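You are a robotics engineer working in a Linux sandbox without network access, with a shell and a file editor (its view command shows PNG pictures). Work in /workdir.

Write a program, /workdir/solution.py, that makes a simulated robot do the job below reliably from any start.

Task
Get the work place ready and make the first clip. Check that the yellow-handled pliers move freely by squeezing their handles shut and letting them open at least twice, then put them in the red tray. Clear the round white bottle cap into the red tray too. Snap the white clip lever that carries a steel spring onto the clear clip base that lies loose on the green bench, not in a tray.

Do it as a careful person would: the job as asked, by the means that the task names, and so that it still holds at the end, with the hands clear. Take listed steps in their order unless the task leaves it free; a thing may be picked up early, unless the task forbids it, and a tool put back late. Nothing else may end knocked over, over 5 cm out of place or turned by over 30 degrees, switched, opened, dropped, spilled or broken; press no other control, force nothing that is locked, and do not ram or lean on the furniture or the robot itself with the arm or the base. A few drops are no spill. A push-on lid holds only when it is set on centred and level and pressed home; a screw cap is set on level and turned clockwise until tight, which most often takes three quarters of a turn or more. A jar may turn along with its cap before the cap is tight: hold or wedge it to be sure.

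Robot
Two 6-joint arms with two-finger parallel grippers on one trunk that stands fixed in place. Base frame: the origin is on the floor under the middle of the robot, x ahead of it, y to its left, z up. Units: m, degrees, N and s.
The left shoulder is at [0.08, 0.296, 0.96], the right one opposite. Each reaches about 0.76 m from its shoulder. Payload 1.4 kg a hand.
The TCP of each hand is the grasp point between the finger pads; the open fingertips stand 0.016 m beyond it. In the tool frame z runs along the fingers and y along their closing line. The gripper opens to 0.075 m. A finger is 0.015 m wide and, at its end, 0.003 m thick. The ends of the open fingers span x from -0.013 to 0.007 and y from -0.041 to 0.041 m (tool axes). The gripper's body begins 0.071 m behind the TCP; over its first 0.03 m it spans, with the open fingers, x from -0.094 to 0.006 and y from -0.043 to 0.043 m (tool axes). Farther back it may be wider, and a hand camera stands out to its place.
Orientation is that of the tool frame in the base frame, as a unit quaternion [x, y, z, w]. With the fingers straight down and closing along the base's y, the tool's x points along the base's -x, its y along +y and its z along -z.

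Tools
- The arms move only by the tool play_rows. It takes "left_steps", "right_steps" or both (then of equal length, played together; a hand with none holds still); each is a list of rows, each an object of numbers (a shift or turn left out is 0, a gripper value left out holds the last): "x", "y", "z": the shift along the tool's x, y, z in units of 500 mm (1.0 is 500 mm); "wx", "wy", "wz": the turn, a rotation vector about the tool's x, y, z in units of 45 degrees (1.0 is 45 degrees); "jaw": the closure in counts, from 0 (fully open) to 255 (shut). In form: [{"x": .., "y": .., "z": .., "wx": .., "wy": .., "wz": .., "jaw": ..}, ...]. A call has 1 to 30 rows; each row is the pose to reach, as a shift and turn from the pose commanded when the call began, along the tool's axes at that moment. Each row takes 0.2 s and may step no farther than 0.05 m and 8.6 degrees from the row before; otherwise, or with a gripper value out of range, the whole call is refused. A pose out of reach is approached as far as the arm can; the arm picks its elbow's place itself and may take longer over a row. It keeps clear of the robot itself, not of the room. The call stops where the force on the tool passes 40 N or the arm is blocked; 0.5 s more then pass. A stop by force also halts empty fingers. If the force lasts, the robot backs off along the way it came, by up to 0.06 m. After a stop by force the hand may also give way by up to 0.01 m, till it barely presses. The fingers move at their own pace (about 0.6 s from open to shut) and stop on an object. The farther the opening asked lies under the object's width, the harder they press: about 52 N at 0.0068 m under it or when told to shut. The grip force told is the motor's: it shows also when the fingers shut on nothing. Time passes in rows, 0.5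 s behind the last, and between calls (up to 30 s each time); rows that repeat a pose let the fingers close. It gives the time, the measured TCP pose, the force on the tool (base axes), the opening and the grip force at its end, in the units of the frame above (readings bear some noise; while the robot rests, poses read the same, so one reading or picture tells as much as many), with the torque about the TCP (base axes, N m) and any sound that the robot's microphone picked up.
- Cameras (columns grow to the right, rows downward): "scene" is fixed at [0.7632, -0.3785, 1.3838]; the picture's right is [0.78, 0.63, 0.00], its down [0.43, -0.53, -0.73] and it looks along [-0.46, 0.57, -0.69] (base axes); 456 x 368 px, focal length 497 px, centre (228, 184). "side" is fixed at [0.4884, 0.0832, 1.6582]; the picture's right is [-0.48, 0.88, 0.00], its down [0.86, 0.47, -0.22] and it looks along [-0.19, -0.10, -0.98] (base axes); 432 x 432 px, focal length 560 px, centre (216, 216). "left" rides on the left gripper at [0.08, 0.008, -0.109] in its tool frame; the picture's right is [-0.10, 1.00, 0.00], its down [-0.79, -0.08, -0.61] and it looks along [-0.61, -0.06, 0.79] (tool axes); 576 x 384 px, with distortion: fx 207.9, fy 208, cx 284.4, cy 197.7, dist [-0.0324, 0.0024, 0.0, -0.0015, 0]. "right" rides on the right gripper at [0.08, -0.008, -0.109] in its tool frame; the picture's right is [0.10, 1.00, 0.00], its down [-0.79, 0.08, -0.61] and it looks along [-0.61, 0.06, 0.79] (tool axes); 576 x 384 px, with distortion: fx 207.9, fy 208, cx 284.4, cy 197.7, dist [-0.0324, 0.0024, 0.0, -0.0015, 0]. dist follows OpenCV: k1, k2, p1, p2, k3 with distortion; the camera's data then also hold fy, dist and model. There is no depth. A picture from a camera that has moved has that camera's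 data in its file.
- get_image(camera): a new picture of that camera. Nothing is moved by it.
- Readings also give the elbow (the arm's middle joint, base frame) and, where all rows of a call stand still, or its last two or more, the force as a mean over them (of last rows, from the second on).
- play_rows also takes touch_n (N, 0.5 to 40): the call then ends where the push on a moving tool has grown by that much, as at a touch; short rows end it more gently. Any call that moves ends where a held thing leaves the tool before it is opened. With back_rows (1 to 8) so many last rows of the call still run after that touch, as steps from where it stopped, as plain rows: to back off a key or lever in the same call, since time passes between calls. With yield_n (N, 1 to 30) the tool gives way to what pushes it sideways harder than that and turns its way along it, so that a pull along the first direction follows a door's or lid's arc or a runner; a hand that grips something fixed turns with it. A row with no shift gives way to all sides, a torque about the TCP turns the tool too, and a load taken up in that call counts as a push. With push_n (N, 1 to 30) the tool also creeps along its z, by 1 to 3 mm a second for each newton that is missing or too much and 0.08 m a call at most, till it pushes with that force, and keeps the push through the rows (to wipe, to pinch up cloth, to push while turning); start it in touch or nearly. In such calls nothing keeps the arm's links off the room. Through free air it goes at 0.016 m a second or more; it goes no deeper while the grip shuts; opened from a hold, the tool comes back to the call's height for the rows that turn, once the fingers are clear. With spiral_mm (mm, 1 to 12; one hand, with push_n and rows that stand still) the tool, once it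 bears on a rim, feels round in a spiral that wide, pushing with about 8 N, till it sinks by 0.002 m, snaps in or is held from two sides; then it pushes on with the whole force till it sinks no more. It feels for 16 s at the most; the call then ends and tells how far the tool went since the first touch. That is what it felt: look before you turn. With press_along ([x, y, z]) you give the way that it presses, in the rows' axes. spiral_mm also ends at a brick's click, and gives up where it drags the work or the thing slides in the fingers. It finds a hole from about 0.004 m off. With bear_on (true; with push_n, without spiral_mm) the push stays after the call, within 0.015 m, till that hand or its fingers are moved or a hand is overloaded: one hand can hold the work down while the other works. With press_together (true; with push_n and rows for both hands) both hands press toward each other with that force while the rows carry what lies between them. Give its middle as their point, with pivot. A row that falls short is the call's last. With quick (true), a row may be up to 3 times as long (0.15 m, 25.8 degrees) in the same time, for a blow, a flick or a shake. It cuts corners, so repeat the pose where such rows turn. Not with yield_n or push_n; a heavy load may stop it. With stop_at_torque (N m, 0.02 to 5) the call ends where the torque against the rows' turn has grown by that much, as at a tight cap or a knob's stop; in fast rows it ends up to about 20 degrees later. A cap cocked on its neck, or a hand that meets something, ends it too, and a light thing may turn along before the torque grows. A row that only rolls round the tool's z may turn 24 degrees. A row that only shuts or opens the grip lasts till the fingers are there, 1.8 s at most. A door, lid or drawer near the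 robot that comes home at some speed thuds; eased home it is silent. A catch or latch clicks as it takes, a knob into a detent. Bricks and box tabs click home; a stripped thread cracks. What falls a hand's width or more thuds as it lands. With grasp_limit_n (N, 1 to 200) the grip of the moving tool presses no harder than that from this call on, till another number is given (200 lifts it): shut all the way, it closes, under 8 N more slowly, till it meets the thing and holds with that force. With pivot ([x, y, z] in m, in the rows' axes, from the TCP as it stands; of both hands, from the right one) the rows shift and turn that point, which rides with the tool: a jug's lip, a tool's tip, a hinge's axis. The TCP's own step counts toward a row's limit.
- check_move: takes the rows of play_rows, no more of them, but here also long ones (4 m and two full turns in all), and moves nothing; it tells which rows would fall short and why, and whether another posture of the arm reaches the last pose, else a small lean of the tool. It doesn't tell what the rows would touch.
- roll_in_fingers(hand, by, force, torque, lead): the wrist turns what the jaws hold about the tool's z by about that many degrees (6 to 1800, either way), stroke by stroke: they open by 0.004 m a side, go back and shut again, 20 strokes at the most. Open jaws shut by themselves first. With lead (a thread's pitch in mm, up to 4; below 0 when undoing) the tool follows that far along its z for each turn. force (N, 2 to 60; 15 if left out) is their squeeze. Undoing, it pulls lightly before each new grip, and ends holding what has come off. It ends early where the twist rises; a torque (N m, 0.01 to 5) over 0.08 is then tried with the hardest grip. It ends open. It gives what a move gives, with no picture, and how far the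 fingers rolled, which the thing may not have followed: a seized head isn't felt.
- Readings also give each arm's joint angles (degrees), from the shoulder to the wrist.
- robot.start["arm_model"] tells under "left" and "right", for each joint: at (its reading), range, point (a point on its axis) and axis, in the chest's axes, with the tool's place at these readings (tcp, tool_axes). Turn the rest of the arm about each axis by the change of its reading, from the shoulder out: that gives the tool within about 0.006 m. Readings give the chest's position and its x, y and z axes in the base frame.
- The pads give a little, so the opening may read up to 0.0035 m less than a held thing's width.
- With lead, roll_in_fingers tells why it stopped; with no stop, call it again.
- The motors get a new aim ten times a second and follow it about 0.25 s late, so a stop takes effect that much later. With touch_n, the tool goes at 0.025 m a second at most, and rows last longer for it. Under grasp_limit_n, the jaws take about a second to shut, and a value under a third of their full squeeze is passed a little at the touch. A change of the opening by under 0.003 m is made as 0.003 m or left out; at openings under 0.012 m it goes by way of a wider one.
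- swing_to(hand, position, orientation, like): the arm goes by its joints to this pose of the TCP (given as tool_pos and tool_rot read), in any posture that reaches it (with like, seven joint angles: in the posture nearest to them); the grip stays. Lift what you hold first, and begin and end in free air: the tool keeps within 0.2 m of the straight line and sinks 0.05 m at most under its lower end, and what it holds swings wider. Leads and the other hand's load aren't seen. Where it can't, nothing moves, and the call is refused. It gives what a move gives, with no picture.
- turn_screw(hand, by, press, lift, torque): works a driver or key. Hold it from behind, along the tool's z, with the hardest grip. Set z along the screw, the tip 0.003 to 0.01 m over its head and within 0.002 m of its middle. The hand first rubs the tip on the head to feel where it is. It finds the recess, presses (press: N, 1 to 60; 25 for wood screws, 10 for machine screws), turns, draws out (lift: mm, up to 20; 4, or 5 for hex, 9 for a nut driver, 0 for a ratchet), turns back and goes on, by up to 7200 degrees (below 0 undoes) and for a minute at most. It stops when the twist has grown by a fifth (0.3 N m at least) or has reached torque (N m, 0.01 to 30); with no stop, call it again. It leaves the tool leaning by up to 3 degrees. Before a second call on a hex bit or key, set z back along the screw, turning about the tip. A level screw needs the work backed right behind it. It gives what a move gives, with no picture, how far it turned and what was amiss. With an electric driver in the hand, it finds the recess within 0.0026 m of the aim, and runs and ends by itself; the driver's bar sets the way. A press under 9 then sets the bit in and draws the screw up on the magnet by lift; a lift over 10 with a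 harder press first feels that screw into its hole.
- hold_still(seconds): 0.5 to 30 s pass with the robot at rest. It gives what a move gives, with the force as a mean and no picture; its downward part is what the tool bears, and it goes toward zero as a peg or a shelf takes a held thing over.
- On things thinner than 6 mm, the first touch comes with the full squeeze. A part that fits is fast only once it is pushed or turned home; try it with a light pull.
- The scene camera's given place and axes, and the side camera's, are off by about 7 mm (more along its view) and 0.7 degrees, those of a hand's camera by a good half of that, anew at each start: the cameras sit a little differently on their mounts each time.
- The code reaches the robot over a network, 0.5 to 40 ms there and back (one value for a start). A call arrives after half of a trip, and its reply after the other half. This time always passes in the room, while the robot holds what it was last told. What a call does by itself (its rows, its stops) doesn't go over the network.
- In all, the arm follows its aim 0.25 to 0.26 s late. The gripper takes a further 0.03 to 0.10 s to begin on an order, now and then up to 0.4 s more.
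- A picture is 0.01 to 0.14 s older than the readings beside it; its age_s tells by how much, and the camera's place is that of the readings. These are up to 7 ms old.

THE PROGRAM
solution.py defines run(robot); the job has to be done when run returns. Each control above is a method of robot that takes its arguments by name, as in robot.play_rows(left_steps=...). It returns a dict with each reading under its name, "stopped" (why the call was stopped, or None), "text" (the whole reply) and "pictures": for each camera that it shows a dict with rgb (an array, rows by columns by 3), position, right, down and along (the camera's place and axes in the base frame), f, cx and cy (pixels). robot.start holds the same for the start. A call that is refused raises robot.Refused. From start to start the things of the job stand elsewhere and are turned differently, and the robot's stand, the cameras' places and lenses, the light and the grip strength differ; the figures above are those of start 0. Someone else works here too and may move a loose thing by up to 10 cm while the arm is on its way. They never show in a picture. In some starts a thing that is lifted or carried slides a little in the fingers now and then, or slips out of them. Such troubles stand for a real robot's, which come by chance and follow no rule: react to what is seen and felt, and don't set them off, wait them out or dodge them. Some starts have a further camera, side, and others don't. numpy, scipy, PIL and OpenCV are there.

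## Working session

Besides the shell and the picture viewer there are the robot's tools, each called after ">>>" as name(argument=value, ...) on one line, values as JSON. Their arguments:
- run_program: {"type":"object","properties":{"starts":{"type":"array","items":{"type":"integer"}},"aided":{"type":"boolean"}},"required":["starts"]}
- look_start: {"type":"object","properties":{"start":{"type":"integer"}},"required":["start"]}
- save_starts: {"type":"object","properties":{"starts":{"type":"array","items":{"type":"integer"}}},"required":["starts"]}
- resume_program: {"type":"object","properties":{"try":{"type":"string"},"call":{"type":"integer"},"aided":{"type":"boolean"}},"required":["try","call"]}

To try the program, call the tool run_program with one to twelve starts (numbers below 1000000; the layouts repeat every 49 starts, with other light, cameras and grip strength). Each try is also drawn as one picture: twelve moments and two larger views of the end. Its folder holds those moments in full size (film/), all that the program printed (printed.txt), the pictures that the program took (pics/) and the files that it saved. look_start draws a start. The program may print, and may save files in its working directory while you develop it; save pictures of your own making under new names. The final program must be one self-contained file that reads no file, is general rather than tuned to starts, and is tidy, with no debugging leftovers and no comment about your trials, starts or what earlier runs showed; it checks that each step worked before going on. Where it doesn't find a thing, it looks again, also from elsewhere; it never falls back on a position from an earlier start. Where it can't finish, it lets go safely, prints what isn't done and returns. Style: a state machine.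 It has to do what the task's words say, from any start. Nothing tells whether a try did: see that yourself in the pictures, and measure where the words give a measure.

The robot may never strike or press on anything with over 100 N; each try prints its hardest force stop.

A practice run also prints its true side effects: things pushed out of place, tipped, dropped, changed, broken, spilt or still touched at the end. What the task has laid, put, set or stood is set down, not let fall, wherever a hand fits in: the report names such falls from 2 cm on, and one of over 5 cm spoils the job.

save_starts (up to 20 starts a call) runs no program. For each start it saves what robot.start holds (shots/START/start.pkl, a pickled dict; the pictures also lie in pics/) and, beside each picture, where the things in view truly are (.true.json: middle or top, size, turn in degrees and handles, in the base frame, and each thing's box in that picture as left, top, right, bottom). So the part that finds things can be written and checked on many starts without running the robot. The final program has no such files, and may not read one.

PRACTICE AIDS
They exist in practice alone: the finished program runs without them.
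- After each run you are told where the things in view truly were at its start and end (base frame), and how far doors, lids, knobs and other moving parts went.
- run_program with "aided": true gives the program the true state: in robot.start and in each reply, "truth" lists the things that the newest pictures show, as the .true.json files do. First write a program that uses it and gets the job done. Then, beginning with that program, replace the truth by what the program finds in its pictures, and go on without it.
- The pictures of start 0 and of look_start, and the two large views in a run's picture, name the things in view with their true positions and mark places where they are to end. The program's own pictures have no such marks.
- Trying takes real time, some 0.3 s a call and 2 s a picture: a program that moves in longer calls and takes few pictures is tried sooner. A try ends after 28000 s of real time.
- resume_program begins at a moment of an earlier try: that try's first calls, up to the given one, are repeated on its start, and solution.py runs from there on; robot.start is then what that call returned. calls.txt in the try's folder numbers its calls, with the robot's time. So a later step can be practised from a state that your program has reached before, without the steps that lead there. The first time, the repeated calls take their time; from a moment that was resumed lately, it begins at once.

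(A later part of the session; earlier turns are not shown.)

```bash
cd /workdir && wc -l src/*.py && cat src/g_clip.py
```

```text
  121 src/a_kin.py
  225 src/b_fit.py
  230 src/c_things.py
  251 src/d_map.py
  137 src/e_arm.py
  211 src/f_room.py
  159 src/g_clip.py
  314 src/h_job.py
 1648 total

# ---------------------------------------------------------------- setting the lever on the base

SEATED = Pose((-2.8 * MM, 0, 4.0 * MM))
NOTCHES = np.array([-1.3 * MM, 0, 0])
ON_POSTS, HOVER = 3.9 * MM, 1.4 * MM
BEHIND = np.array([-24, 0, 11])
HELD_LEVER = lever_shape(shaded=True)

LEVER_GRASP, = grasps(-8.0, [0], [23], [0], 28, 35, (13, 19), rise=1.3)
SEAT_GRASP = Grasp(SEATED @ LEVER.rest.inv() @ LEVER_GRASP.tool, 28, approach=BEHIND, spare=9)


class Odds:
    """Where the lever has to land, as sight measures it, for the posts to enter; each miss lowers the odds there."""

    LIKELIEST = np.array([-0.4, 0.0]) * MM

    def __init__(self):
        self.grid = self.LIKELIEST + 0.1 * MM * np.moveaxis(np.mgrid[-30:31, -20:21], 0, -1)
        self.odds = self.bell(self.LIKELIEST, (0.6, 0.35)) + 0.02 * self.bell(self.LIKELIEST, (1.3, 0.8))

    def bell(self, middle, spread):
        return np.exp(-0.5 * np.square((self.grid - middle) / MM / spread).sum(-1))

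    def aim(self):
        return self.grid.reshape(-1, 2)[np.argmax(ndimage.gaussian_filter(self.odds, 4))]

    def missed_at(self, landing):
        self.odds *= 1 - 0.55 * self.bell(landing, (0.4, 0.28))


class Seating:
    """Brings the held lever's two notches down over the base's two posts and presses it home.

    The notches leave half a millimetre of play and the loose base gives way to any push from the side, so the lever is
    lined up by sight just over the posts and dipped; where it lands on them, it is lifted and lined up anew."""

    def __init__(self, arm, eyes):
        self.arm, self.eyes, self.estimate, self.odds = arm, eyes, eyes.estimate, Odds()

    @property
    def notches(self):
        return self.arm.held(NOTCHES)

    def offset(self):
        """Where the lever's notches are from their seat, in the base's axes."""
        return (self.estimate.place(BASE) @ SEATED).inv()(self.arm.tool(self.notches)) - NOTCHES

    def tool_for(self, offset):
        return self.estimate.place(BASE) @ Pose(np.array(offset) * MM) @ SEATED @ self.arm.held.inv()

    def see_lever(self, view):
        """Measure where the lever sits between the fingers, whose pads set its turn."""
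        own, fingers, guess = view.from_pose(self.estimate.lens(view)), fingers_at(Pose(), view.gap), self.arm.held
        match = Match(own, fingers + [(HELD_LEVER, guess)], margin=8, window=own.pixels(guess(HELD_LEVER.points)))
        shift = match.locate(lambda x, y: fingers + [(HELD_LEVER, guess.moved((x, y, 0)))])
        if match.quality < 0.6:
            raise Setback("the lever does not sit in the fingers as it should")
        self.arm.held = guess.moved(shift)

    def base_end_from(self, place):
        """How far the base's round end, which shows beyond the lever, is from a place; None if it does not show."""
        match = Match(self.eyes.view(self.arm.hand), BASE.parts(place), margin=10)
        shift = match.locate(lambda x, y: BASE.parts(place.moved((x, y, 0))))
        return shift if match.quality > 0.6 else None

    def see_base_end(self):
        place = self.estimate.place(BASE)
        shift = self.base_end_from(place)
        if shift is None:
            self.eyes.lose(BASE)
        self.estimate.expect(BASE, place.moved(shift), 0.003)

    def stand_behind(self):
        """From behind the base both parts show whole, which gives the turn between them."""
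        arm = self.arm
        arm.glide(arm.tool.raised(max(0.0, BEHIND[2] * MM - self.offset()[2])), spacing=0.004)
        for _ in range(3):
            arm.glide(self.tool_for(BEHIND))
            self.estimate.expect(BASE, self.estimate.place(BASE), 0.008)
            self.see_lever(self.eyes.watch(arm.hand, BASE, has_to_show=True, alone=True))
            distance, angle = apart(arm.tool, self.tool_for(BEHIND))
            if distance < 0.006 and angle < 2:
                break
        if distance > 0.012 or angle > 4:
            raise Setback("the hand does not get behind the base")
        arm.glide(self.tool_for((0, 0, 9)), spacing=0.005)

    def line_up(self, aim, height, within):
        """Hover so that a dip would bring the notches to the aim at the height of the posts' tops."""
        slope = self.arm.slopes(self.notches)[SHOULDER] @ self.estimate.place(BASE).rot
        for patience in np.linspace(1, 2, 12):
            self.see_base_end()
            offset = self.offset()
            miss = aim - (offset + slope / slope[2] * (ON_POSTS - offset[2]))[:2]
            rise = ON_POSTS + height - offset[2]
            if np.hypot(*miss) < within * patience and abs(rise) < 0.7 * height:
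                return
            shift = np.r_[miss, 0] + slope / slope[2] * rise * (abs(rise) > 0.4 * height)
            self.arm.nudge(0.7 * self.estimate.place(BASE).rot @ shift, self.notches)

    def rests_on_posts(self):
        self.estimate.take_height(self.arm.hand, lambda: self.offset()[2:] - ON_POSTS, 0.3 * MM)

    def feel_posts(self):
        """Rest the lever's plate on the posts, to learn their height exactly."""
        self.line_up(np.array([-3.5 * MM, 0]), 0.003, 0.001)
        for _ in range(8):
            before = self.offset()[2]
            self.arm.dip(0.004)
            if before - self.offset()[2] < 0.0006 and before < ON_POSTS + 0.004:
                self.rests_on_posts()
                return self.lift()
        raise Setback("the base's posts were not felt")

    def lift(self):
        for _ in range(5):
            rise = ON_POSTS + HOVER - self.offset()[2]
            if rise < 0.3 * HOVER:
                return
            self.arm.dip(-rise)

    def dips_in(self):
        """One try to get the posts into the notches."""
        self.line_up(self.odds.aim(), HOVER, 0.33 * MM)
        for _ in range(2):
            self.arm.dip(0.004)
        if self.offset()[2] < ON_POSTS - 1.3 * MM:
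            return True
        self.rests_on_posts()
        self.see_base_end()
        self.odds.missed_at(self.offset()[:2])
        self.lift()
        return False

    def press_home(self):
        self.arm.heard = ""
        for force in (5, 9, 13, 16, 19, 22, 26):
            if "snap" not in self.arm.heard:
                self.arm.press(force, self.notches)
        self.arm.press(1, self.notches)
        return "snap" in self.arm.heard

    def base_comes_along(self):
        """A light pull shows whether the parts have joined."""
        self.arm.glide(self.arm.tool.raised(0.009), spacing=0.003)
        shift = self.base_end_from(self.arm.tool @ self.arm.held @ SEATED.inv())
        return shift is not None and np.linalg.norm(shift) < 3 * MM

    def run(self):
        """Returns whether the snap was heard."""
        for attempt in range(10):
            self.stand_behind()
            if attempt == 0:
                self.feel_posts()
            if any(self.dips_in() for _ in range(3)):
                return self.press_home()
        raise Setback("the posts did not enter the lever's notches")
```

```bash
cd /workdir && cat src/h_job.py
```

```text
# ---------------------------------------------------------------- the skills

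PARKED = np.array([0, -10, 80, 75, 0, 0.0])
LOOKOUTS = np.array([[-32, 33, 80, 57, 0, -25.0], [-20, 33, 85, 60, 0, 70.0]])
MIRROR = {"left": np.ones(6), "right": np.array([-1, 1, 1, 1, -1, -1.0])}
LOOK_HEIGHT = 0.09


class Worker:
    """Looks round, takes things and sets them down. One arm works while the other is parked."""

    def __init__(self, robot):
        self.estimate = Estimate()
        self.arms = {hand: Arm(hand, robot, self.estimate) for hand in HANDS}
        self.eyes = Eyes(robot, self.estimate, self.arms)
        self.room = self.planner = self.attempt = None

    def rise(self, arm, height=0.14):
        arm.glide(arm.tool.raised(max(0.0, BENCH_Z + height - arm.tool(FINGERTIP)[2])))

    def park(self, arm):
        if np.abs(arm.joints - PARKED).max() > 3:
            self.rise(arm)
            arm.follow([PARKED])

    def use(self, hand):
        for other in HANDS:
            if other != hand:
                self.park(self.arms[other])
        return self.arms[hand]

    def fixed_views(self):
        return (self.eyes.view(camera) for camera in self.eyes.fixed)

    def hand_views(self):
        """Pictures from high up, from two places for each empty hand."""
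        for hand in () if any(arm.load for arm in self.arms.values()) else HANDS:
            arm = self.use(hand)
            self.rise(arm)
            for joints in LOOKOUTS:
                arm.follow([joints * MIRROR[hand]], gap=FULL_GAP)
                yield self.eyes.view(hand)

    def parked_views(self):
        for arm in self.arms.values():
            self.park(arm)
        yield from self.fixed_views()

    def find(self, *kinds):
        """Look for one thing in any of its forms, with one camera after the other; returns the form seen."""
        for kind in kinds:
            self.estimate.forget(kind)
        for view in chain(self.hand_views(), self.parked_views()):
            seen = self.eyes.scan(view, kinds)
            for kind in kinds:
                if kind in seen:
                    return kind
        raise Setback(f"no camera shows the {kinds[0].name}")

    def need(self, *kinds):
        for kind in kinds:
            if not self.estimate.knows(kind):
                self.find(kind)

    def travel(self, arm, goal, **options):
        """Go to a tool pose, no higher than it takes to stay clear of everything."""
        first, last = arm.joints, self.estimate.joints_for(arm.hand, goal)
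        count = int(np.abs(last - first).max() / 6) + 2
        shares = np.linspace(0, 1, count)
        poses = [self.estimate.tool(arm.hand, first + share * (last - first)) for share in shares]
        ends = np.interp(shares, (0, 1), (arm.tool(FINGERTIP)[2], goal(FINGERTIP)[2]))
        points = hand_points(options.get("gap", arm.gap))
        if arm.load:
            points = np.vstack([points, arm.held(arm.load.shape.points)])
        for height in BENCH_Z + np.arange(0.02, 0.17, 0.01):
            route = [pose.raised(max(height, end) - pose(FINGERTIP)[2]) for pose, end in zip(poses, ends)]
            if all(min(self.room.clearance(pose(points), [])) > 0.012 for pose in route):
                break
        level = [self.estimate.joints_for(arm.hand, pose) for pose in route[1:]]
        arm.follow(arm.line(arm.tool, route[0]) + level + arm.line(route[-1], goal), pace=0.025, **options)

    def reach(self, kind, option):
        """Bring the fingers down to a thing, looking at it on the way, and feel for the height."""
        arm, grasp, planned = self.use(option.hand), option.grasp, self.estimate.place(kind)

        def tool(height):
            place = self.estimate.place(kind)
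            return (place if kind.period else Pose(place.pos, planned.rot)).raised(height) @ grasp.twist @ grasp.tool

        self.attempt = arm.hand, tool(0)
        self.travel(arm, tool(LOOK_HEIGHT), gap=FULL_GAP)
        self.eyes.watch(arm.hand, kind, has_to_show=True)
        for height in (0.04, 0.016):
            arm.glide(tool(height), gap=grasp.opening)
            self.eyes.watch(arm.hand, kind)
        arm.settle(tool(0.014)(FINGERTIP), (0.001, 0.002))
        floor = tool(-grasp.rise)(FINGERTIP)[2]
        for _ in range(3):
            if not arm.lower_onto(floor) or arm.tool(FINGERTIP)[2] > floor + 0.008:
                raise Setback(f"the fingers did not get down to the {kind.name}")
            self.estimate.take_height(arm.hand, lambda: arm.tool(FINGERTIP)[2:] - floor + 0.9 * MM, 0.4 * MM)
            landing = arm.joints
            arm.dip(-grasp.rise - 0.001)
            for _ in range(2):
                self.eyes.watch(arm.hand, kind, alone=True)
                arm.settle(tool(0)(FINGERTIP), (0.8 * MM, 0.5 * MM))
            if abs((tool(0).inv() @ self.estimate.tool(arm.hand, landing))(FINGERTIP)[1]) < 0.0035:
                break  # otherwise a finger may have landed on the thing itself
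        if not grasp.rise:
            arm.dip(0.002)
        return arm

    def take(self, kind, option):
        arm, grasp = self.reach(kind, option), option.grasp
        held = arm.tool.inv() @ self.estimate.place(kind) @ grasp.twist
        arm.grip(0, rows=5, grasp_limit_n=4)
        arm.grip(0, grasp_limit_n=grasp.force)
        self.estimate.forget(kind)
        if not grasp.widths[0] < arm.gap < grasp.widths[1]:
            raise Setback(f"the fingers missed the {kind.name}")
        arm.load, arm.held = kind, Pose(held.pos * [1, 0, 1], grasp.tool.inv().rot) @ kind.rest
        arm.glide(arm.tool.raised(0.018), spacing=0.005)
        return arm

    def release(self, arm, opening):
        arm.play([arm.joints])
        arm.load = None
        arm.grip(opening, rows=3)
        arm.glide(arm.tool.raised(0.045), spacing=0.008)

    def set_down(self, arm, goal, opening, form, landmark=None):
        """Lower the held thing till it is borne, and let go. `goal` is its pose, from the landmark if there is one."""
        def pose():
            return self.estimate.place(landmark) @ goal if landmark else goal

        def tool(height):
            return pose().raised(height) @ form.rest @ arm.held.inv()

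        self.travel(arm, tool(0.045))
        if landmark:
            if not set(self.eyes.scan(self.eyes.view(arm.hand))) & {landmark, *STOWED.values()}:
                self.eyes.lose(landmark)
            arm.glide(tool(0.028))
            arm.settle(tool(0.028)(FINGERTIP), (0.001, 0.002))
        arm.glide(tool(0.007), spacing=0.005)
        arm.settle(tool(0.006)(FINGERTIP), (0.0015, 0.002), tries=5)
        floor = tool(0)(FINGERTIP)[2]
        if not arm.lower_onto(floor) or arm.tool(FINGERTIP)[2] > floor + 0.012:
            raise Setback(f"the {form.name} did not come to rest at the right height")
        self.estimate.expect(form, pose(), 0.008)
        self.release(arm, opening)

    def confirm(self, arm, form):
        """Look at a thing that has just been let go."""
        self.rise(arm, LOOK_HEIGHT + 0.02)
        arm.grip(FULL_GAP)
        if form not in self.eyes.scan(self.eyes.view(arm.hand), [form]):
            self.eyes.lose(form)

    def carry(self, kind, option, form, landmark=None):
        goal = self.estimate.place(landmark).inv() @ option.goal if landmark else option.goal
        arm = self.take(kind, option)
        self.set_down(arm, goal @ kind.rest @ form.rest.inv(), option.grasp.letting_go, form, landmark)
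        self.confirm(arm, form)

    def choose(self, kind, options, enough=EASY):
        """The easiest option; where none is easy enough, the thing is first brought to a better spot."""
        for move in range(3):
            best = self.planner.best_at(kind, self.estimate.place(kind), options)
            if best.ease >= enough or move == 2:
                break
            relay = self.planner.relay(kind, options)
            if relay.ease <= best.ease + 2 * bool(best.hand):
                break
            self.carry(kind, relay, kind)
        if not best.hand:
            raise Setback(f"the {kind.name} cannot be reached")
        return best

    def put_aside(self, arm):
        """Set what the hand holds down on the nearest free spot of the bench."""
        kind, grasp = arm.load, Grasp(arm.load.rest @ arm.held.inv(), arm.gap / MM + 12)
        below = arm.tool(arm.held.pos)
        goals = [(PLENTY - 50 * np.hypot(*(spot.pos - below)[:2]), spot) for _, spot in self.room.spots(kind)]
        for option in self.planner.carrying(kind, goals, [Option(PLENTY, arm.hand, grasp)]):
            return self.set_down(arm, option.goal, grasp.letting_go, kind)
        self.let_go(arm)

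    def let_go(self, arm):
        """Lower what the hand holds onto whatever is under it."""
        arm.lower_onto(BENCH_Z + 0.04, beyond=0.055)
        self.release(arm, arm.gap + 0.008)

    def free_hands(self):
        """Set down what a hand still holds, open it and lift it clear."""
        for arm in self.arms.values():
            for kind in (TRAY, BASE):
                if arm.load and arm.load is not kind and not self.estimate.knows(kind):
                    self.rise(arm, 0.045)
                    any(kind in self.eyes.scan(self.eyes.view(name), [kind]) for name in [arm.hand, *self.eyes.fixed])
            if arm.load:
                self.put_aside(arm)
            elif arm.tool(FINGERTIP)[2] < BENCH_Z + 0.04:
                self.release(arm, min(arm.gap + 0.01, FULL_GAP))


# ---------------------------------------------------------------- the job

class State(Enum):
    SURVEY = "finding the things"
    CHECK_PLIERS = "checking the pliers"
    STOW_PLIERS = "putting the pliers in the tray"
    STOW_CAP = "putting the cap in the tray"
    MAKE_CLIP = "snapping the lever onto the base"
    WITHDRAW = "taking the hands away"
    END = "end"


class Job(Worker):
    """The state machine. A state that meets a setback is entered again, with free hands and after a new look."""

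    TRIES = 7

    def __init__(self, robot):
        super().__init__(robot)
        self.robot, self.snapped = robot, False
        self.machine = {  # state: its action, the next state, and the next state when it has to be given up
            State.SURVEY: (self.survey, State.CHECK_PLIERS, State.WITHDRAW),
            State.CHECK_PLIERS: (self.check_pliers, State.STOW_PLIERS, State.STOW_PLIERS),
            State.STOW_PLIERS: (lambda: self.stow(PLIERS), State.STOW_CAP, State.STOW_CAP),
            State.STOW_CAP: (lambda: self.stow(CAP), State.MAKE_CLIP, State.MAKE_CLIP),
            State.MAKE_CLIP: (self.make_clip, State.WITHDRAW, State.WITHDRAW),
            State.WITHDRAW: (self.withdraw, State.END, State.END)}

    def run(self):
        state, setbacks, done = State.SURVEY, Counter(), set()
        while state is not State.END:
            action, following, instead = self.machine[state]
            try:
                if state is not State.WITHDRAW or not setbacks[state]:
                    self.free_hands()
                action()
                done.add(state)
                state = following
            except (Setback, self.robot.Refused) as setback:
                print(f"Setback in {state.value}: {setback}")
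                self.estimate.unsettle()
                if self.attempt:
                    self.planner.failures.append(self.attempt)
                    self.attempt = None
                setbacks[state] += 1
                if setbacks[state] == self.TRIES:
                    state = instead
        undone = [state.value for state in self.machine if state not in done]
        print("Not done: " + "; ".join(undone) if undone else "The job is done.")

    def survey(self):
        views = []
        for view in chain(self.fixed_views(), self.hand_views()):
            self.eyes.scan(view, [kind for kind in KINDS if not self.estimate.knows(kind)])
            views.append(view)
        self.room = Room(self.estimate, views)
        self.planner = Planner(self.estimate, self.room)

    def check_pliers(self):
        self.need(PLIERS)
        option = self.choose(PLIERS, free_choice(SQUEEZING))
        arm, (least, most) = self.reach(PLIERS, option), option.grasp.widths
        for _ in range(3):
            shut = arm.grip(0, rows=7, grasp_limit_n=option.grasp.force)
            arm.grip(FULL_GAP, rows=4)
            if not least < shut < most:
                raise Setback("the pliers' handles did not shut")
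        self.release(arm, FULL_GAP)
        self.estimate.expect(PLIERS, self.estimate.place(PLIERS), 0.008)
        self.confirm(arm, PLIERS)

    def stow(self, kind):
        stowed = STOWED[kind]
        self.need(TRAY)
        if not self.estimate.knows(kind) and self.find(kind, stowed) is stowed:
            return
        goals = self.planner.pliers_goals() if kind is PLIERS else self.planner.cap_goals()
        option = self.choose(kind, self.planner.carrying(kind, goals, free_choice(CARRYING[kind])))
        self.carry(kind, option, stowed, landmark=TRAY)

    def make_clip(self):
        if self.snapped:
            return
        self.need(LEVER, BASE)
        option = self.choose(LEVER, free_choice([LEVER_GRASP]), enough=0.0)
        self.choose(BASE, [Option(PLENTY, option.hand, SEAT_GRASP)])
        arm = self.take(LEVER, option)
        seating = Seating(arm, self.eyes)
        self.attempt = arm.hand, seating.tool_for((0, 0, 0))
        self.travel(arm, seating.tool_for(BEHIND).raised(0.01))
        self.snapped = seating.run()
        floor = arm.tool(FINGERTIP)[2]
        if not seating.base_comes_along():
            self.snapped = False
            raise Setback("the lever did not snap onto the base")
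        arm.lower_onto(floor)
        self.release(arm, option.grasp.letting_go)

    def withdraw(self):
        for arm in self.arms.values():
            if arm.load:
                self.let_go(arm)
            self.park(arm)


def run(robot):
    Job(robot).run()
```

```bash
cd /workdir && cat src/e_arm.py && cat dev/e8.py && cat dev/p4.py
```

```text
# ---------------------------------------------------------------- moving an arm

JOINT_RANGE = np.array([[-120, -80, 16, -87.5, -88, -118], [120, 118, 170, 87.5, 88, 118]])
FRICTION_LAG = np.array([0.25, 0.75, 0.45, 0.28, 0.35, 0.3])
STIFFNESS = np.radians([80, 80, 80, 10, 10, 10])
SHOULDER, FINE_JOINTS = 1, [1, 3, 4]
FINGERTIP = np.array([0.0, 0.0, TIP_Z])


def hand_at(tip, facing, lean=0.0, bank=0.0):
    """Tool pose with its fingertips at `tip` and its camera toward `facing`, leant that way and banked aside."""
    rot = turn(z=facing) @ turn(y=lean) @ turn(x=180 + bank)
    return Pose(np.asarray(tip) - rot @ FINGERTIP, rot)


def lowest_corner(tool, gap):
    corners = [(x * MM, side * (gap / 2 + 3 * MM), z * MM) for x, z in ((6, 17), (-5.9, 14.5)) for side in (1, -1)]
    return tool(corners)[:, 2].min()


def between(start, end, share):
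    return Pose(start.pos + share * (end.pos - start.pos), turn(*share * turn_of(end.rot @ start.rot.T)) @ start.rot)


class Arm:
    """Moves one arm to true poses, allowing for its joints' errors and friction.

    `load` is the kind of thing in the fingers and `held` the pose of its shape in the tool's axes."""

    def __init__(self, hand, robot, estimate):
        self.hand, self.robot, self.estimate = hand, robot, estimate
        self.load, self.held, self.heard = None, None, ""
        self.read(robot.start)
        self.command = self.joints

    def read(self, reply):
        self.joints = inverse(self.hand, read_pose(reply, self.hand))
        self.gap = reply[self.hand + "_finger_gap"]
        self.force = np.array(reply[self.hand + "_ft_force"])
        self.heard += " ".join(line for line in reply["text"].splitlines() if line.startswith("heard"))

    @property
    def tool(self):
        return self.estimate.tool(self.hand, self.joints)

    def play(self, path, gap=None, **options):
        """Run through joint commands, one to a row."""
        for first in range(0, len(path), 30):
            part, origin, rows = path[first:first + 30], forward(self.hand, self.command).inv(), []
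            for joints in part:
                step = origin @ forward(self.hand, joints)
                values = map(float, [*step.pos / 0.5, *turn_of(step.rot) / 45])
                rows.append(dict(zip(("x", "y", "z", "wx", "wy", "wz"), values)))
                if gap is not None:
                    rows[-1]["jaw"] = int(round(255 * np.clip(1 - gap / FULL_GAP, 0, 1)))
            reply = self.robot.play_rows(**{self.hand + "_steps": rows}, **options)
            self.read(reply)
            trouble = reply["stopped"] or ("out of reach" in reply["text"] and "a pose was out of reach")
            self.command = self.joints if trouble else part[-1]
            if self.load and (self.gap < 0.006 or "left the tool" in reply["text"]):
                trouble = f"the {self.load.name} slipped out of the fingers"
                self.load = None
            if trouble:
                raise Setback(f"{self.hand} arm: {trouble}")

    def follow(self, waypoints, pace=0.04, force=0.0, **options):
        """Pass through joint readings, each joint commanded ahead by its friction, bearing down with a force."""
        path, reached, command, lead = [], self.joints, self.command, self.lead_for(force, FINGERTIP)
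        for joints in waypoints:
            goal = np.clip(joints + lead + FRICTION_LAG * np.tanh((joints - reached) / 0.1), *JOINT_RANGE)
            probes = [forward(self.hand, command + (goal - command) * share) for share in np.linspace(0, 1, 9)]
            count = int(8 * np.max(np.array([apart(a, b) for a, b in zip(probes, probes[1:])]) / [pace, 7.5])) + 1
            path += [command + (goal - command) * (row + 1) / count for row in range(count)]
            reached, command = joints, goal
        self.play(path, **options)

    def line(self, start, end, spacing=0.02):
        count = int(np.max(np.array(apart(start, end)) / [spacing, 7])) + 1
        return [self.estimate.joints_for(self.hand, between(start, end, (row + 1) / count)) for row in range(count)]

    def glide(self, tool, spacing=0.02, **options):
        self.follow(self.line(self.tool, tool, spacing), **options)

    def slopes(self, point):
        """How far (m) a point of the tool moves for one degree of each joint."""
        here = self.tool(point)
        return np.array([self.estimate.tool(self.hand, self.joints + step)(point) - here
                         for step in 0.01 * np.eye(6)]) / 0.01

    def nudge(self, shift, point=FINGERTIP):
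        """Move a point of the tool a little, in one row and by the joints that do it most exactly."""
        slopes = self.slopes(point)[FINE_JOINTS]
        steps = np.linalg.solve(slopes.T, shift)
        way = np.sign(steps) * (np.abs(steps) * np.linalg.norm(slopes, axis=1) > 0.12 * MM)
        slack = 0.55 * FRICTION_LAG[FINE_JOINTS] - way * (self.command - self.joints)[FINE_JOINTS]
        command = self.command.copy()
        command[FINE_JOINTS] += way * (np.abs(steps) + np.maximum(slack, 0))
        self.play([command])
        if self.force[2] > 12:
            raise Setback("something holds the hand up")

    def settle(self, place, within, tries=12):
        """Nudge the fingertips till they are within (sideways, upward) of a place."""
        for _ in range(tries):
            miss = place - self.tool(FINGERTIP)
            if np.hypot(*miss[:2]) < within[0] and abs(miss[2]) < within[1]:
                return
            self.nudge(0.7 * miss * min(1.0, 0.008 / np.linalg.norm(miss)))

    def dip(self, depth):
        """Lower the hand (below 0: raise it) by the shoulder alone, which leaves the soft wrist as it is."""
        step = -depth / self.slopes(FINGERTIP)[SHOULDER, 2]
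        command = self.command.copy()
        command[SHOULDER] = self.joints[SHOULDER] + step + np.sign(step) * FRICTION_LAG[SHOULDER]
        self.play([command])

    def lead_for(self, force, point):
        """How far each joint has to be commanded ahead for a point of the tool to bear down with a force (N)."""
        return np.degrees(self.slopes(point)) @ (-force * UP) / STIFFNESS

    def press(self, force, point=FINGERTIP):
        goal = self.joints + self.lead_for(force, point)
        self.play([self.command + (goal - self.command) * share for share in (0.35, 0.7, 1.0)])

    def lower_onto(self, height, beyond=0.014):
        """Sink till something holds the hand up; the fingertips are expected to stop near this height."""
        start = self.tool
        for aim in np.arange(height - 0.003, height - beyond - 0.001, -0.002):
            self.follow(self.line(self.tool, start.raised(aim - start(FINGERTIP)[2]), 0.004), pace=0.008)
            if self.tool(FINGERTIP)[2] - aim > 0.003 and self.force[2] > 3.5:
                return True
        return False

    def grip(self, gap, rows=2, **options):
        self.play([self.command] * rows, gap=gap, **options)
        return self.gap
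S={61:{'command': [-40.3714, 50.0482, 82.0963, 49.9159, -9.8291, -75.5566], 'notches': [0.00651, 0.00015, 0.01449], 'bend': [-0.557, -0.136, -0.068, -2.852, 0.122, -2.372], 'yaw': 61.0},
44:{'command': [-23.2967, 51.63, 80.5418, 49.6042, 5.9579, 74.2012], 'notches': [0.00642, -0.00058, 0.01419], 'bend': [0.688, 0.125, -0.176, -1.304, -1.453, 1.524], 'yaw': -126.9}}
def run(robot):
    rb=Rec(robot); E=Estimate(); arm=Arm('left',rb,E)
    s=min(S.values(),key=lambda s:np.abs(arm.joints-s['command']).max()); arm.command=np.array(s['command']); E.x[E.slots['left','zero']]=s['bend']; N=np.array(s['notches']); R=turn(z=s['yaw'])
    def show(t):
        T=rb.truth; f=lambda n:'%s %d %s t%d'%(n[:6],round(T[n]['centre'][2]*1000-750),(np.array(T[n]['foot_top_z'])*1000-750).round(),T[n]['tilt']) if n in T else ''
        print(t,((arm.tool(N)-t0(N))@R*1000).round(1),'Fz',arm.force[2],f('steel clip spring'),f('sprung white clip lever'),f('clear clip base'),arm.heard)
    t0=arm.tool; show('start')
    WIG(arm,t0,R,N,show)
    for f in (5,9,13,16,19,22,26):
        arm.press(f,N); show('press %d'%f)
        if 'snap' in arm.heard: break
def WIG(arm,t0,R,N,show):
    for d in ((1.2,0),(-1.2,0),(0,1.2),(0,-1.2),(0,0)):
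        arm.follow([arm.estimate.joints_for('left',t0.moved(R@np.r_[d,0]*MM))],force=1.5); show('wiggle %s'%(d,))
exec(open('/workdir/dev/p2.py').read().split("if __name__")[0])
def fit(d,unshaded=False,shape=HELD_LEVER):
    own=mk(d); fingers=fingers_at(Pose(),d['gap']); guess=Pose(*d['held'])
    match=Match(own,fingers+[(shape,guess)],margin=10,window=own.pixels(guess(shape.points)),unshaded=unshaded)
    def pose(x): return Pose(guess.pos+[x[0]*MM,x[1]*MM,0],guess.rot@turn(y=x[2])@turn(x=x[3]))
    def parts(x):
        match.blur=0.3+0.25*np.exp(x[4]); return fingers+[(shape,pose(x))]
    x=match.refine(parts,[.2,.2,1,1,.3],[5,5,20,20,1],rounds=14)
    return x,pose(x),match.quality,own,fingers
if __name__=='__main__':
  last=None
  for d in D:
    key=(d['run'],d['held'][0][2])
    n=n+1 if key==last else 0; last=key
    if n>1: continue
    x,p,q,own,f=fit(d); u,_,qu,_,_=fit(d,True); l=d['lever']
    print(d['run'][1:],d['call'],'x %4.1f y %4.1f pitch %5.1f roll %5.1f q %.2f'%(*(p.pos[:2]*1000),*x[2:4],q),'| chroma pitch %5.1f roll %5.1f'%(*u[2:4],),'| true',l['tilt'],round(np.ptp(l['foot_top_z'])*1000))
```

```bash
cd /workdir && cat src/b_fit.py && cat dev/dbg.py dev/quiet.py dev/rec.py dev/mk.sh dev/sub.py
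```

```text
# ---------------------------------------------------------------- pictures and shape fitting

class View:
    """One picture with its lens; `pose` is the best knowledge of where the camera stood."""

    def __init__(self, name, picture):
        self.name = name
        self.rgb = np.asarray(picture["rgb"], np.float32)
        axes = np.array([picture["right"], picture["down"], picture["along"]], float).T
        self.told = Pose(picture["position"], Rotation.from_matrix(axes).as_matrix())
        self.pose = self.told
        self.focal = np.array([picture["f"], picture.get("fy", picture["f"])], float)
        self.centre = np.array([picture["cx"], picture["cy"]], float)
        self.dist = np.array(picture.get("dist", np.zeros(5)), float)
        self.hidden = np.zeros(self.rgb.shape[:2], np.uint8)

    def from_pose(self, pose):
        """The same picture, whole, for work in another frame."""
        other = copy(self)
        other.pose, other.hidden = pose, np.zeros_like(self.hidden)
        return other

    def without(self, parts, nearer_than=np.inf):
        """The same view with these shapes masked."""
        other = copy(self)
        other.hidden = np.zeros_like(self.hidden)
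        for corners in chain.from_iterable(shape.loops(pose) for shape, pose in parts):
            if np.linalg.norm(corners.mean(0) - self.pose.pos) < nearer_than:
                cv2.fillConvexPoly(other.hidden, cv2.convexHull(np.round(self.pixels(corners)).astype(np.int32)), 1)
        other.hidden = self.hidden | cv2.dilate(other.hidden, np.ones((5, 5), np.uint8))
        return other

    def pixels(self, points, pose=None):
        pose = pose or self.pose
        local = (np.asarray(points) - pose.pos) @ pose.rot
        depth = np.maximum(local[..., 2], 1e-3)
        x, y = np.clip(local[..., 0] / depth, -2.4, 2.4), np.clip(local[..., 1] / depth, -2.4, 2.4)
        k1, k2, p1, p2, k3 = self.dist
        r2 = x * x + y * y
        gain = 1 + r2 * (k1 + r2 * (k2 + r2 * k3))
        bent = np.stack([x * gain + 2 * p1 * x * y + p2 * (r2 + 2 * x * x),
                         y * gain + p1 * (r2 + 2 * y * y) + 2 * p2 * x * y], -1)
        return bent * self.focal + self.centre

    def sample(self, picture, points, outside=0):
        uv = self.pixels(points).astype(np.float32)
        return cv2.remap(picture, uv.reshape(len(uv), -1, 2), None, cv2.INTER_LINEAR, borderValue=outside)

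    def shows(self, points):
        """Share of the points that lie in the picture and aren't hidden by the hand."""
        return 1 - self.sample(self.hidden, points, outside=1).mean()

    def onto_height(self, point, z):
        """Slide a point along its line of sight to the height z."""
        ray = np.asarray(point) - self.pose.pos
        return self.pose.pos + ray * (z - self.pose.pos[2]) / ray[..., 2:]


def mirrored(half):
    """Outline that is symmetric about x, from its y > 0 half."""
    half = np.array(half, float)
    return np.vstack([half, half[::-1] * [1, -1]])


def arc(x, y, radius, start=0.0, end=360.0, count=20):
    a = np.radians(np.linspace(start, end, count))
    return np.c_[x + radius * np.cos(a), y + radius * np.sin(a)]


def box(x0, x1, y0, y1):
    return np.array([[x0, y0], [x1, y0], [x1, y1], [x0, y1]], float)


def rounded_box(length, width, radius):
    x, y = length / 2 - radius, width / 2 - radius
    return mirrored(np.vstack([arc(x, y, radius, 0, 90, 4), arc(-x, y, radius, 90, 180, 4)]))


def face(material, outline, z):
    """A flat patch (mm). Material 0 is a hole through which the background shows."""
    return [(material, np.c_[outline, np.full(len(outline), z)] * MM)]


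def walls(material, low, z_low, high, z_high):
    low, high = face(0, low, z_low)[0][1], face(0, high, z_high)[0][1]
    return [(material, np.array([low[i - 1], low[i], high[i], high[i - 1]])) for i in range(len(low))]


def prism(side, top, outline, z_low, z_high):
    return walls(side, outline, z_low, outline, z_high) + face(top, outline, z_high)


def wire(loops, spacing):
    """Points along the edges of closed outlines."""
    points = np.vstack([np.linspace(a, b, int(np.linalg.norm(b - a) / spacing) + 2)
                        for loop in loops for a, b in zip(loop, np.roll(loop, 1, 0))])
    return points[np.unique(np.round(points / spacing), axis=0, return_index=True)[1]]


class Shape:
    """Patches painted in their order; each material's colour is learnt from the picture."""

    def __init__(self, patches):
        self.materials = [material for material, _ in patches]
        self.points = np.vstack([corners for _, corners in patches])
        self.cuts = np.cumsum([len(corners) for _, corners in patches])[:-1]

    def loops(self, pose):
        return np.split(pose(self.points), self.cuts)


class Match:
    """Compares drawn shapes with the part of a picture round them."""

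    def __init__(self, view, parts, margin=6, window=None, unshaded=False):
        self.view = view
        uv = window if window is not None else np.vstack([view.pixels(pose(s.points)) for s, pose in parts])
        size = np.array(view.rgb.shape[1::-1])
        self.low = np.clip(np.floor(uv.min(0)) - margin, 0, size - 4).astype(int)
        high = np.clip(np.ceil(uv.max(0)) + margin + 1, self.low + 4, size).astype(int)
        self.rgb = view.rgb[self.low[1]:high[1], self.low[0]:high[0]]
        if unshaded:
            self.rgb = 400 * self.rgb / (self.rgb.sum(-1, keepdims=True) + 40)
        self.open = 1 - view.hidden[self.low[1]:high[1], self.low[0]:high[0]]
        self.fine = int(np.clip(420 / max(high - self.low), 2, 8))
        self.blur = 0.6
        self.learn_background(parts)

    def cover(self, parts):
        """Share of each pixel that each material covers."""
        rows, cols = self.rgb.shape[:2]
        canvas = np.zeros((rows * self.fine, cols * self.fine), np.uint8)
        first = 0
        for shape, pose in parts:
            uv = (self.view.pixels(pose(shape.points)) - self.low + 0.5) * self.fine - 0.5
            patches = np.split(np.round(uv * 16).astype(np.int32), shape.cuts)
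            for material, corners in zip(shape.materials, patches):
                cv2.fillPoly(canvas, [corners], material and first + material, cv2.LINE_8, 4)
            first += max(shape.materials)
        layers = [cv2.resize(cv2.compare(canvas, m, cv2.CMP_EQ), (cols, rows), interpolation=cv2.INTER_AREA)
                  for m in range(1, first + 1)]
        layers = cv2.GaussianBlur(np.dstack(layers).astype(np.float32) / 255, (7, 7), self.blur)
        return layers.reshape(rows * cols, -1)

    def learn_background(self, parts, reach=2):
        rows, cols = self.rgb.shape[:2]
        inside = (self.cover(parts).sum(1) > 0.4).reshape(rows, cols).astype(np.uint8)
        near = cv2.dilate(inside, cv2.getStructuringElement(cv2.MORPH_ELLIPSE, (2 * reach + 1,) * 2))
        free = ((1 - near) * self.open).astype(np.float32)
        total, weight = 1e-9 * self.rgb, np.full((rows, cols), 1e-9, np.float32)
        for sigma, share in ((1.5, 1.0), (4.0, 0.02), (12.0, 4e-4)):
            total = total + share * cv2.GaussianBlur(self.rgb * free[..., None], (0, 0), sigma)
            weight = weight + share * cv2.GaussianBlur(free, (0, 0), sigma)
        self.used = np.flatnonzero(cv2.dilate(near, np.ones((3, 3), np.uint8)) * self.open)
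        self.background = (total / weight[..., None]).reshape(-1, 3)[self.used]
        self.seen = self.rgb.reshape(-1, 3)[self.used]
        self.slant = np.c_[self.used // cols / rows, self.used % cols / cols] - 0.5
        self.weight = np.ones(len(self.used))

    def misfit(self, parts):
        """Picture minus drawing, per pixel and colour, with the best material colours."""
        cover = self.cover(parts)[self.used].astype(float)
        filled = cover.sum(1, keepdims=True)
        basis = np.hstack([cover, filled * self.slant])
        target = self.seen - (1 - filled) * self.background
        weighted = basis.T * self.weight
        self.colours = np.linalg.solve(weighted @ basis + 1e-2 * np.eye(basis.shape[1]), weighted @ target)
        return target - basis @ self.colours

    def refine(self, parts_at, steps, spread, rounds=10):
        """Gauss-Newton from zero over the parameters of parts_at; `spread` is their prior."""
        steps, spread = np.array(steps, float), np.array(spread, float)
        x = np.zeros(len(steps))
        for count in range(rounds):
            self.learn_background(parts_at(x), reach=3 if count < 2 else 2)
            if len(self.used) < 12:
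                self.quality = 0.0
                return x
            rest = self.misfit(parts_at(x))
            size = np.linalg.norm(rest, axis=1)
            scale = max(2.5 * np.median(size), 10.0) * (3 if count < 2 else 1)
            self.weight = 1 / (1 + (size / scale) ** 2)
            rest = self.misfit(parts_at(x))
            root = np.sqrt(self.weight)[:, None] / scale
            slopes = np.array([((self.misfit(parts_at(x + d)) - self.misfit(parts_at(x - d))) * root).ravel() / 2
                               for d in np.diag(steps)]).T
            prior = steps / spread
            move = np.linalg.solve(slopes.T @ slopes + np.diag(prior ** 2),
                                   -slopes.T @ (rest * root).ravel() - prior * x / spread)
            x = x + steps * move * min(1.0, 4 / (np.abs(move).max() + 1e-9))
            if count >= 2 and np.abs(move).max() < 0.08:
                break
        self.weight = np.ones(len(self.used))
        self.quality = 1 - (self.misfit(parts_at(x)) ** 2).sum() / (((self.seen - self.background) ** 2).sum() + 1)
        return x

    def locate(self, parts_at):
        """The shift along x and y at which the parts fit best."""
        def parts(x):
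            self.blur = 0.3 + 0.25 * np.exp(x[2])
            return parts_at(x[0] * MM, x[1] * MM)

        return self.refine(parts, [0.2, 0.2, 0.3], [5, 5, 1], rounds=14) * [MM, MM, 0]

    def detail(self, values, scale):
        """Values of the used pixels, less their local mean: this takes out glare and soft shadows."""
        picture = np.zeros((self.open.size, values.shape[1] + 1), np.float32)
        picture[self.used] = np.c_[values, np.ones(len(values))]
        smooth = cv2.GaussianBlur(picture.reshape(*self.open.shape, -1), (0, 0), scale).reshape(picture.shape)[self.used]
        return values - smooth[:, :-1] / smooth[:, -1:]

    def likeness(self, parts, tint, scale):
        """Correlation of a colour measure with the drawing, whose first material has to stand out in it.
        Where little of that material shows, the quality of the fit has to do."""
        self.learn_background(parts, reach=3)
        if len(self.used) < 12:
            return 0.0
        cover = self.cover(parts)[self.used]
        if cover[:, 0].sum() < 0.2 * cover.sum():
            return self.quality
        first, rest, seen = self.detail(np.c_[cover[:, 0], cover[:, 1:].sum(1), tint(self.seen)], scale).T
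        levels = np.linalg.lstsq(np.c_[first, rest], seen, rcond=None)[0]
        drawn = levels[0] * first + np.clip(levels[1], 0, levels[0]) * rest
        return np.sign(levels[0]) * np.cov(drawn, seen)[0, 1] / np.sqrt((drawn.var() + 1e-3) * (seen.var() + 40))

import time as _time
def _wrap(cls,name,after):
    old=getattr(cls,name)
    def new(self,*a,**k):
        t=_time.process_time(); r=old(self,*a,**k); after(self,r,_time.process_time()-t,*a,**k); return r
    setattr(cls,name,new)
RB=[None]
def P(*a): print('[%d]'%RB[0].n,*a,flush=True)
def _tp(n):
    try: return RB[0].tp(n)
    except KeyError: return np.zeros(3),0,0
def _opt(o):
    if not o.hand: return 'none'
    r=(o.grasp.twist@o.grasp.tool).rot; return '%s ease %.1f face %.0f lean %.0f bank %.0f'%(o.hand,o.ease,heading(r[:,0]),np.degrees(np.arcsin(-r[2,0])),np.degrees(np.arcsin(r[2,1])))+(' goal %s %.0f'%((o.goal.pos[:2]*1000).round(),o.goal.yaw) if o.goal else '')
def _err(E,k):
    p,y,t=_tp(k.name); e=E.place(k); c=e({'pliers':[.0165,-.011,0]}.get(k.name,[0,0,0]))*1000
    return '%s %s %.0f'%(k.name,(c-p)[:2].round(),wrap(e.yaw-y) if k.period==360 else 0)
_wrap(Job,'survey',lambda s,r,t:P('survey %.0fs'%t,[_err(s.estimate,k) for k in s.estimate.things()]))
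_wrap(Planner,'relay',lambda s,r,t,k,o:P('relay %.1fs'%t,k.name,_opt(r)))
_wrap(Worker,'choose',lambda s,r,t,k,o,**kw:P('choose',k.name,_opt(r)))
_wrap(Worker,'find',lambda s,r,t,*k:P('found',_err(s.estimate,r),r in KINDS))
_wrap(Worker,'reach',lambda s,r,t,k,o:P('reached',k.name,'miss',((s.estimate.place(k)@o.grasp.twist@o.grasp.tool).pos-r.tool.pos)*-1000 if k.period else '','q',r.joints.round()))
_wrap(Worker,'take',lambda s,r,t,k,o,**kw:P('took',k.name,'gap %.1f'%(r.gap*1000),'held',r.held.pos*1000))
_wrap(Worker,'confirm',lambda s,r,t,a,k:P('confirmed',_err(s.estimate,k),'true z,tilt',_tp(k.name)[0][2],_tp(k.name)[2]))
def _tr():
    (a,ya,ta),(b,yb,tb)=_tp('lever'),_tp('base'); return 'T %s %d %d|%d'%(((a-b)@turn(z=yb)+[2.8,0,-1]).round(),wrap(ya-yb),ta,tb)
_wrap(Seating,'stand_behind',lambda s,r,t:P('behind gap %.1f'%(s.arm.gap*1000),'held',s.arm.held.pos*1000,'q',s.arm.joints.round(),_tr()))
_wrap(Seating,'line_up',lambda s,r,t,aim,h,w:P('  lined aim',aim*1000,'at',s.offset()*1000))
_rp=Seating.rests_on_posts
def _l(s):
    s.z0=s.offset()[2]*1000; _rp(s)
Seating.rests_on_posts=_l
_wrap(Odds,'missed_at',lambda s,r,t,l:P('  missed at',l*1000,'z %.1f'%RB[0].seat.z0,_tr()))
_wrap(Seating,'__init__',lambda s,r,t,*a:setattr(RB[0],'seat',s))
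_wrap(Seating,'feel_posts',lambda s,r,t:P('  felt at z %.1f'%s.z0))
_wrap(Seating,'dips_in',lambda s,r,t:r and P('  IN',s.offset()*1000))
_bf=Seating.base_end_from
def _b(s,p):
    s.last=r=_bf(s,p); return r
Seating.base_end_from=_b
_wrap(Seating,'base_comes_along',lambda s,r,t:P('pull',r,None if s.last is None else s.last*1000,_tr(),'base z',_tp('base')[0][2]))
_press=Arm.press
def _p(a,f,pt=FINGERTIP):
    _press(a,f,pt); P('    press',f,'z %.1f'%((a.tool(pt)[2]-.754)*1000),'Fz',a.force[2],'gap %.1f'%(a.gap*1000),a.heard[-20:])
Arm.press=_p
def run(robot):
    RB[0]=rb=Rec(robot)
    try:
        job=Job(rb)
        for st in globals().get('SKIP',()): job.machine[st]=(lambda:None,)+job.machine[st][1:]
        job.run()
    finally: rb.save()
_wrap(Worker,'set_down',lambda s,r,t,a,g,o,f,*k:P('set down',f.name))
_wrap(Arm,'lower_onto',lambda s,r,t,h,**k:P('  lowered',r,'%.1f above, Fz %.1f'%((s.tool(FINGERTIP)[2]-h)*1000,s.force[2])))

_run0=run
def run(robot):
    import sys,io,builtins
    real=sys.stdout; sys.stdout=f=open('dbg.txt','w')
    try: _run0(robot)
    finally:
        sys.stdout=real; f.close()
        L=open('dbg.txt').read().splitlines(); print('\n'.join([l for l in L if l.startswith(('Setback','Not','The job'))][-6:]))

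import pickle, time
np.set_printoptions(precision=2,suppress=True,linewidth=200)
class Rec:
    """records all calls"""
    def __init__(s,robot):
        s.r=robot; s.start=robot.start; s.Refused=robot.Refused; s.n=0; s.t0=time.time(); s.f=open('log.pkl','wb'); pickle.dump(('start',{},robot.start),s.f); s.truth={}; s.note(robot.start)
    def note(s,r):
        for t in r.get('truth',[]): s.truth[t['name']]=t
    def __getattr__(s,n):
        def f(**k):
            if time.time()-s.t0>globals().get('WALL',2100): raise RuntimeError('wall limit')
            try: r=getattr(s.r,n)(**k)
            except s.Refused as e:
                s.n+=1; pickle.dump((n,k,{'refused':str(e)}),s.f); raise
            s.n+=1; pickle.dump((n,k,r),s.f); s.note(r)
            snd=[l for l in r.get('text','').split('\n') if 'sound' in l.lower() or 'microph' in l.lower() or 'out of reach' in l]
            if r.get('stopped') or snd: print('   [call %d]'%s.n,r.get('stopped'),[l[:150] for l in snd])
            return r
        return f
    def save(s): s.f.close()
    def tp(s,n):
        t=s.truth[{'tray':'red reject tray','pliers':'long-nose pliers','cap':'white bottle cap','base':'clear clip base','lever':'sprung white clip lever'}[n]]
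        return np.array(t['centre'])*1000,t['yaw'],t['tilt']
cd /workdir; cat src/[a-z]_*.py dev/rec.py "$@" > solution.py
def sub(f,a,b):
    f='/workdir/'+f; s=open(f).read(); assert s.count(a)==1,(f,a,s.count(a)); open(f,'w').write(s.replace(a,b))
```

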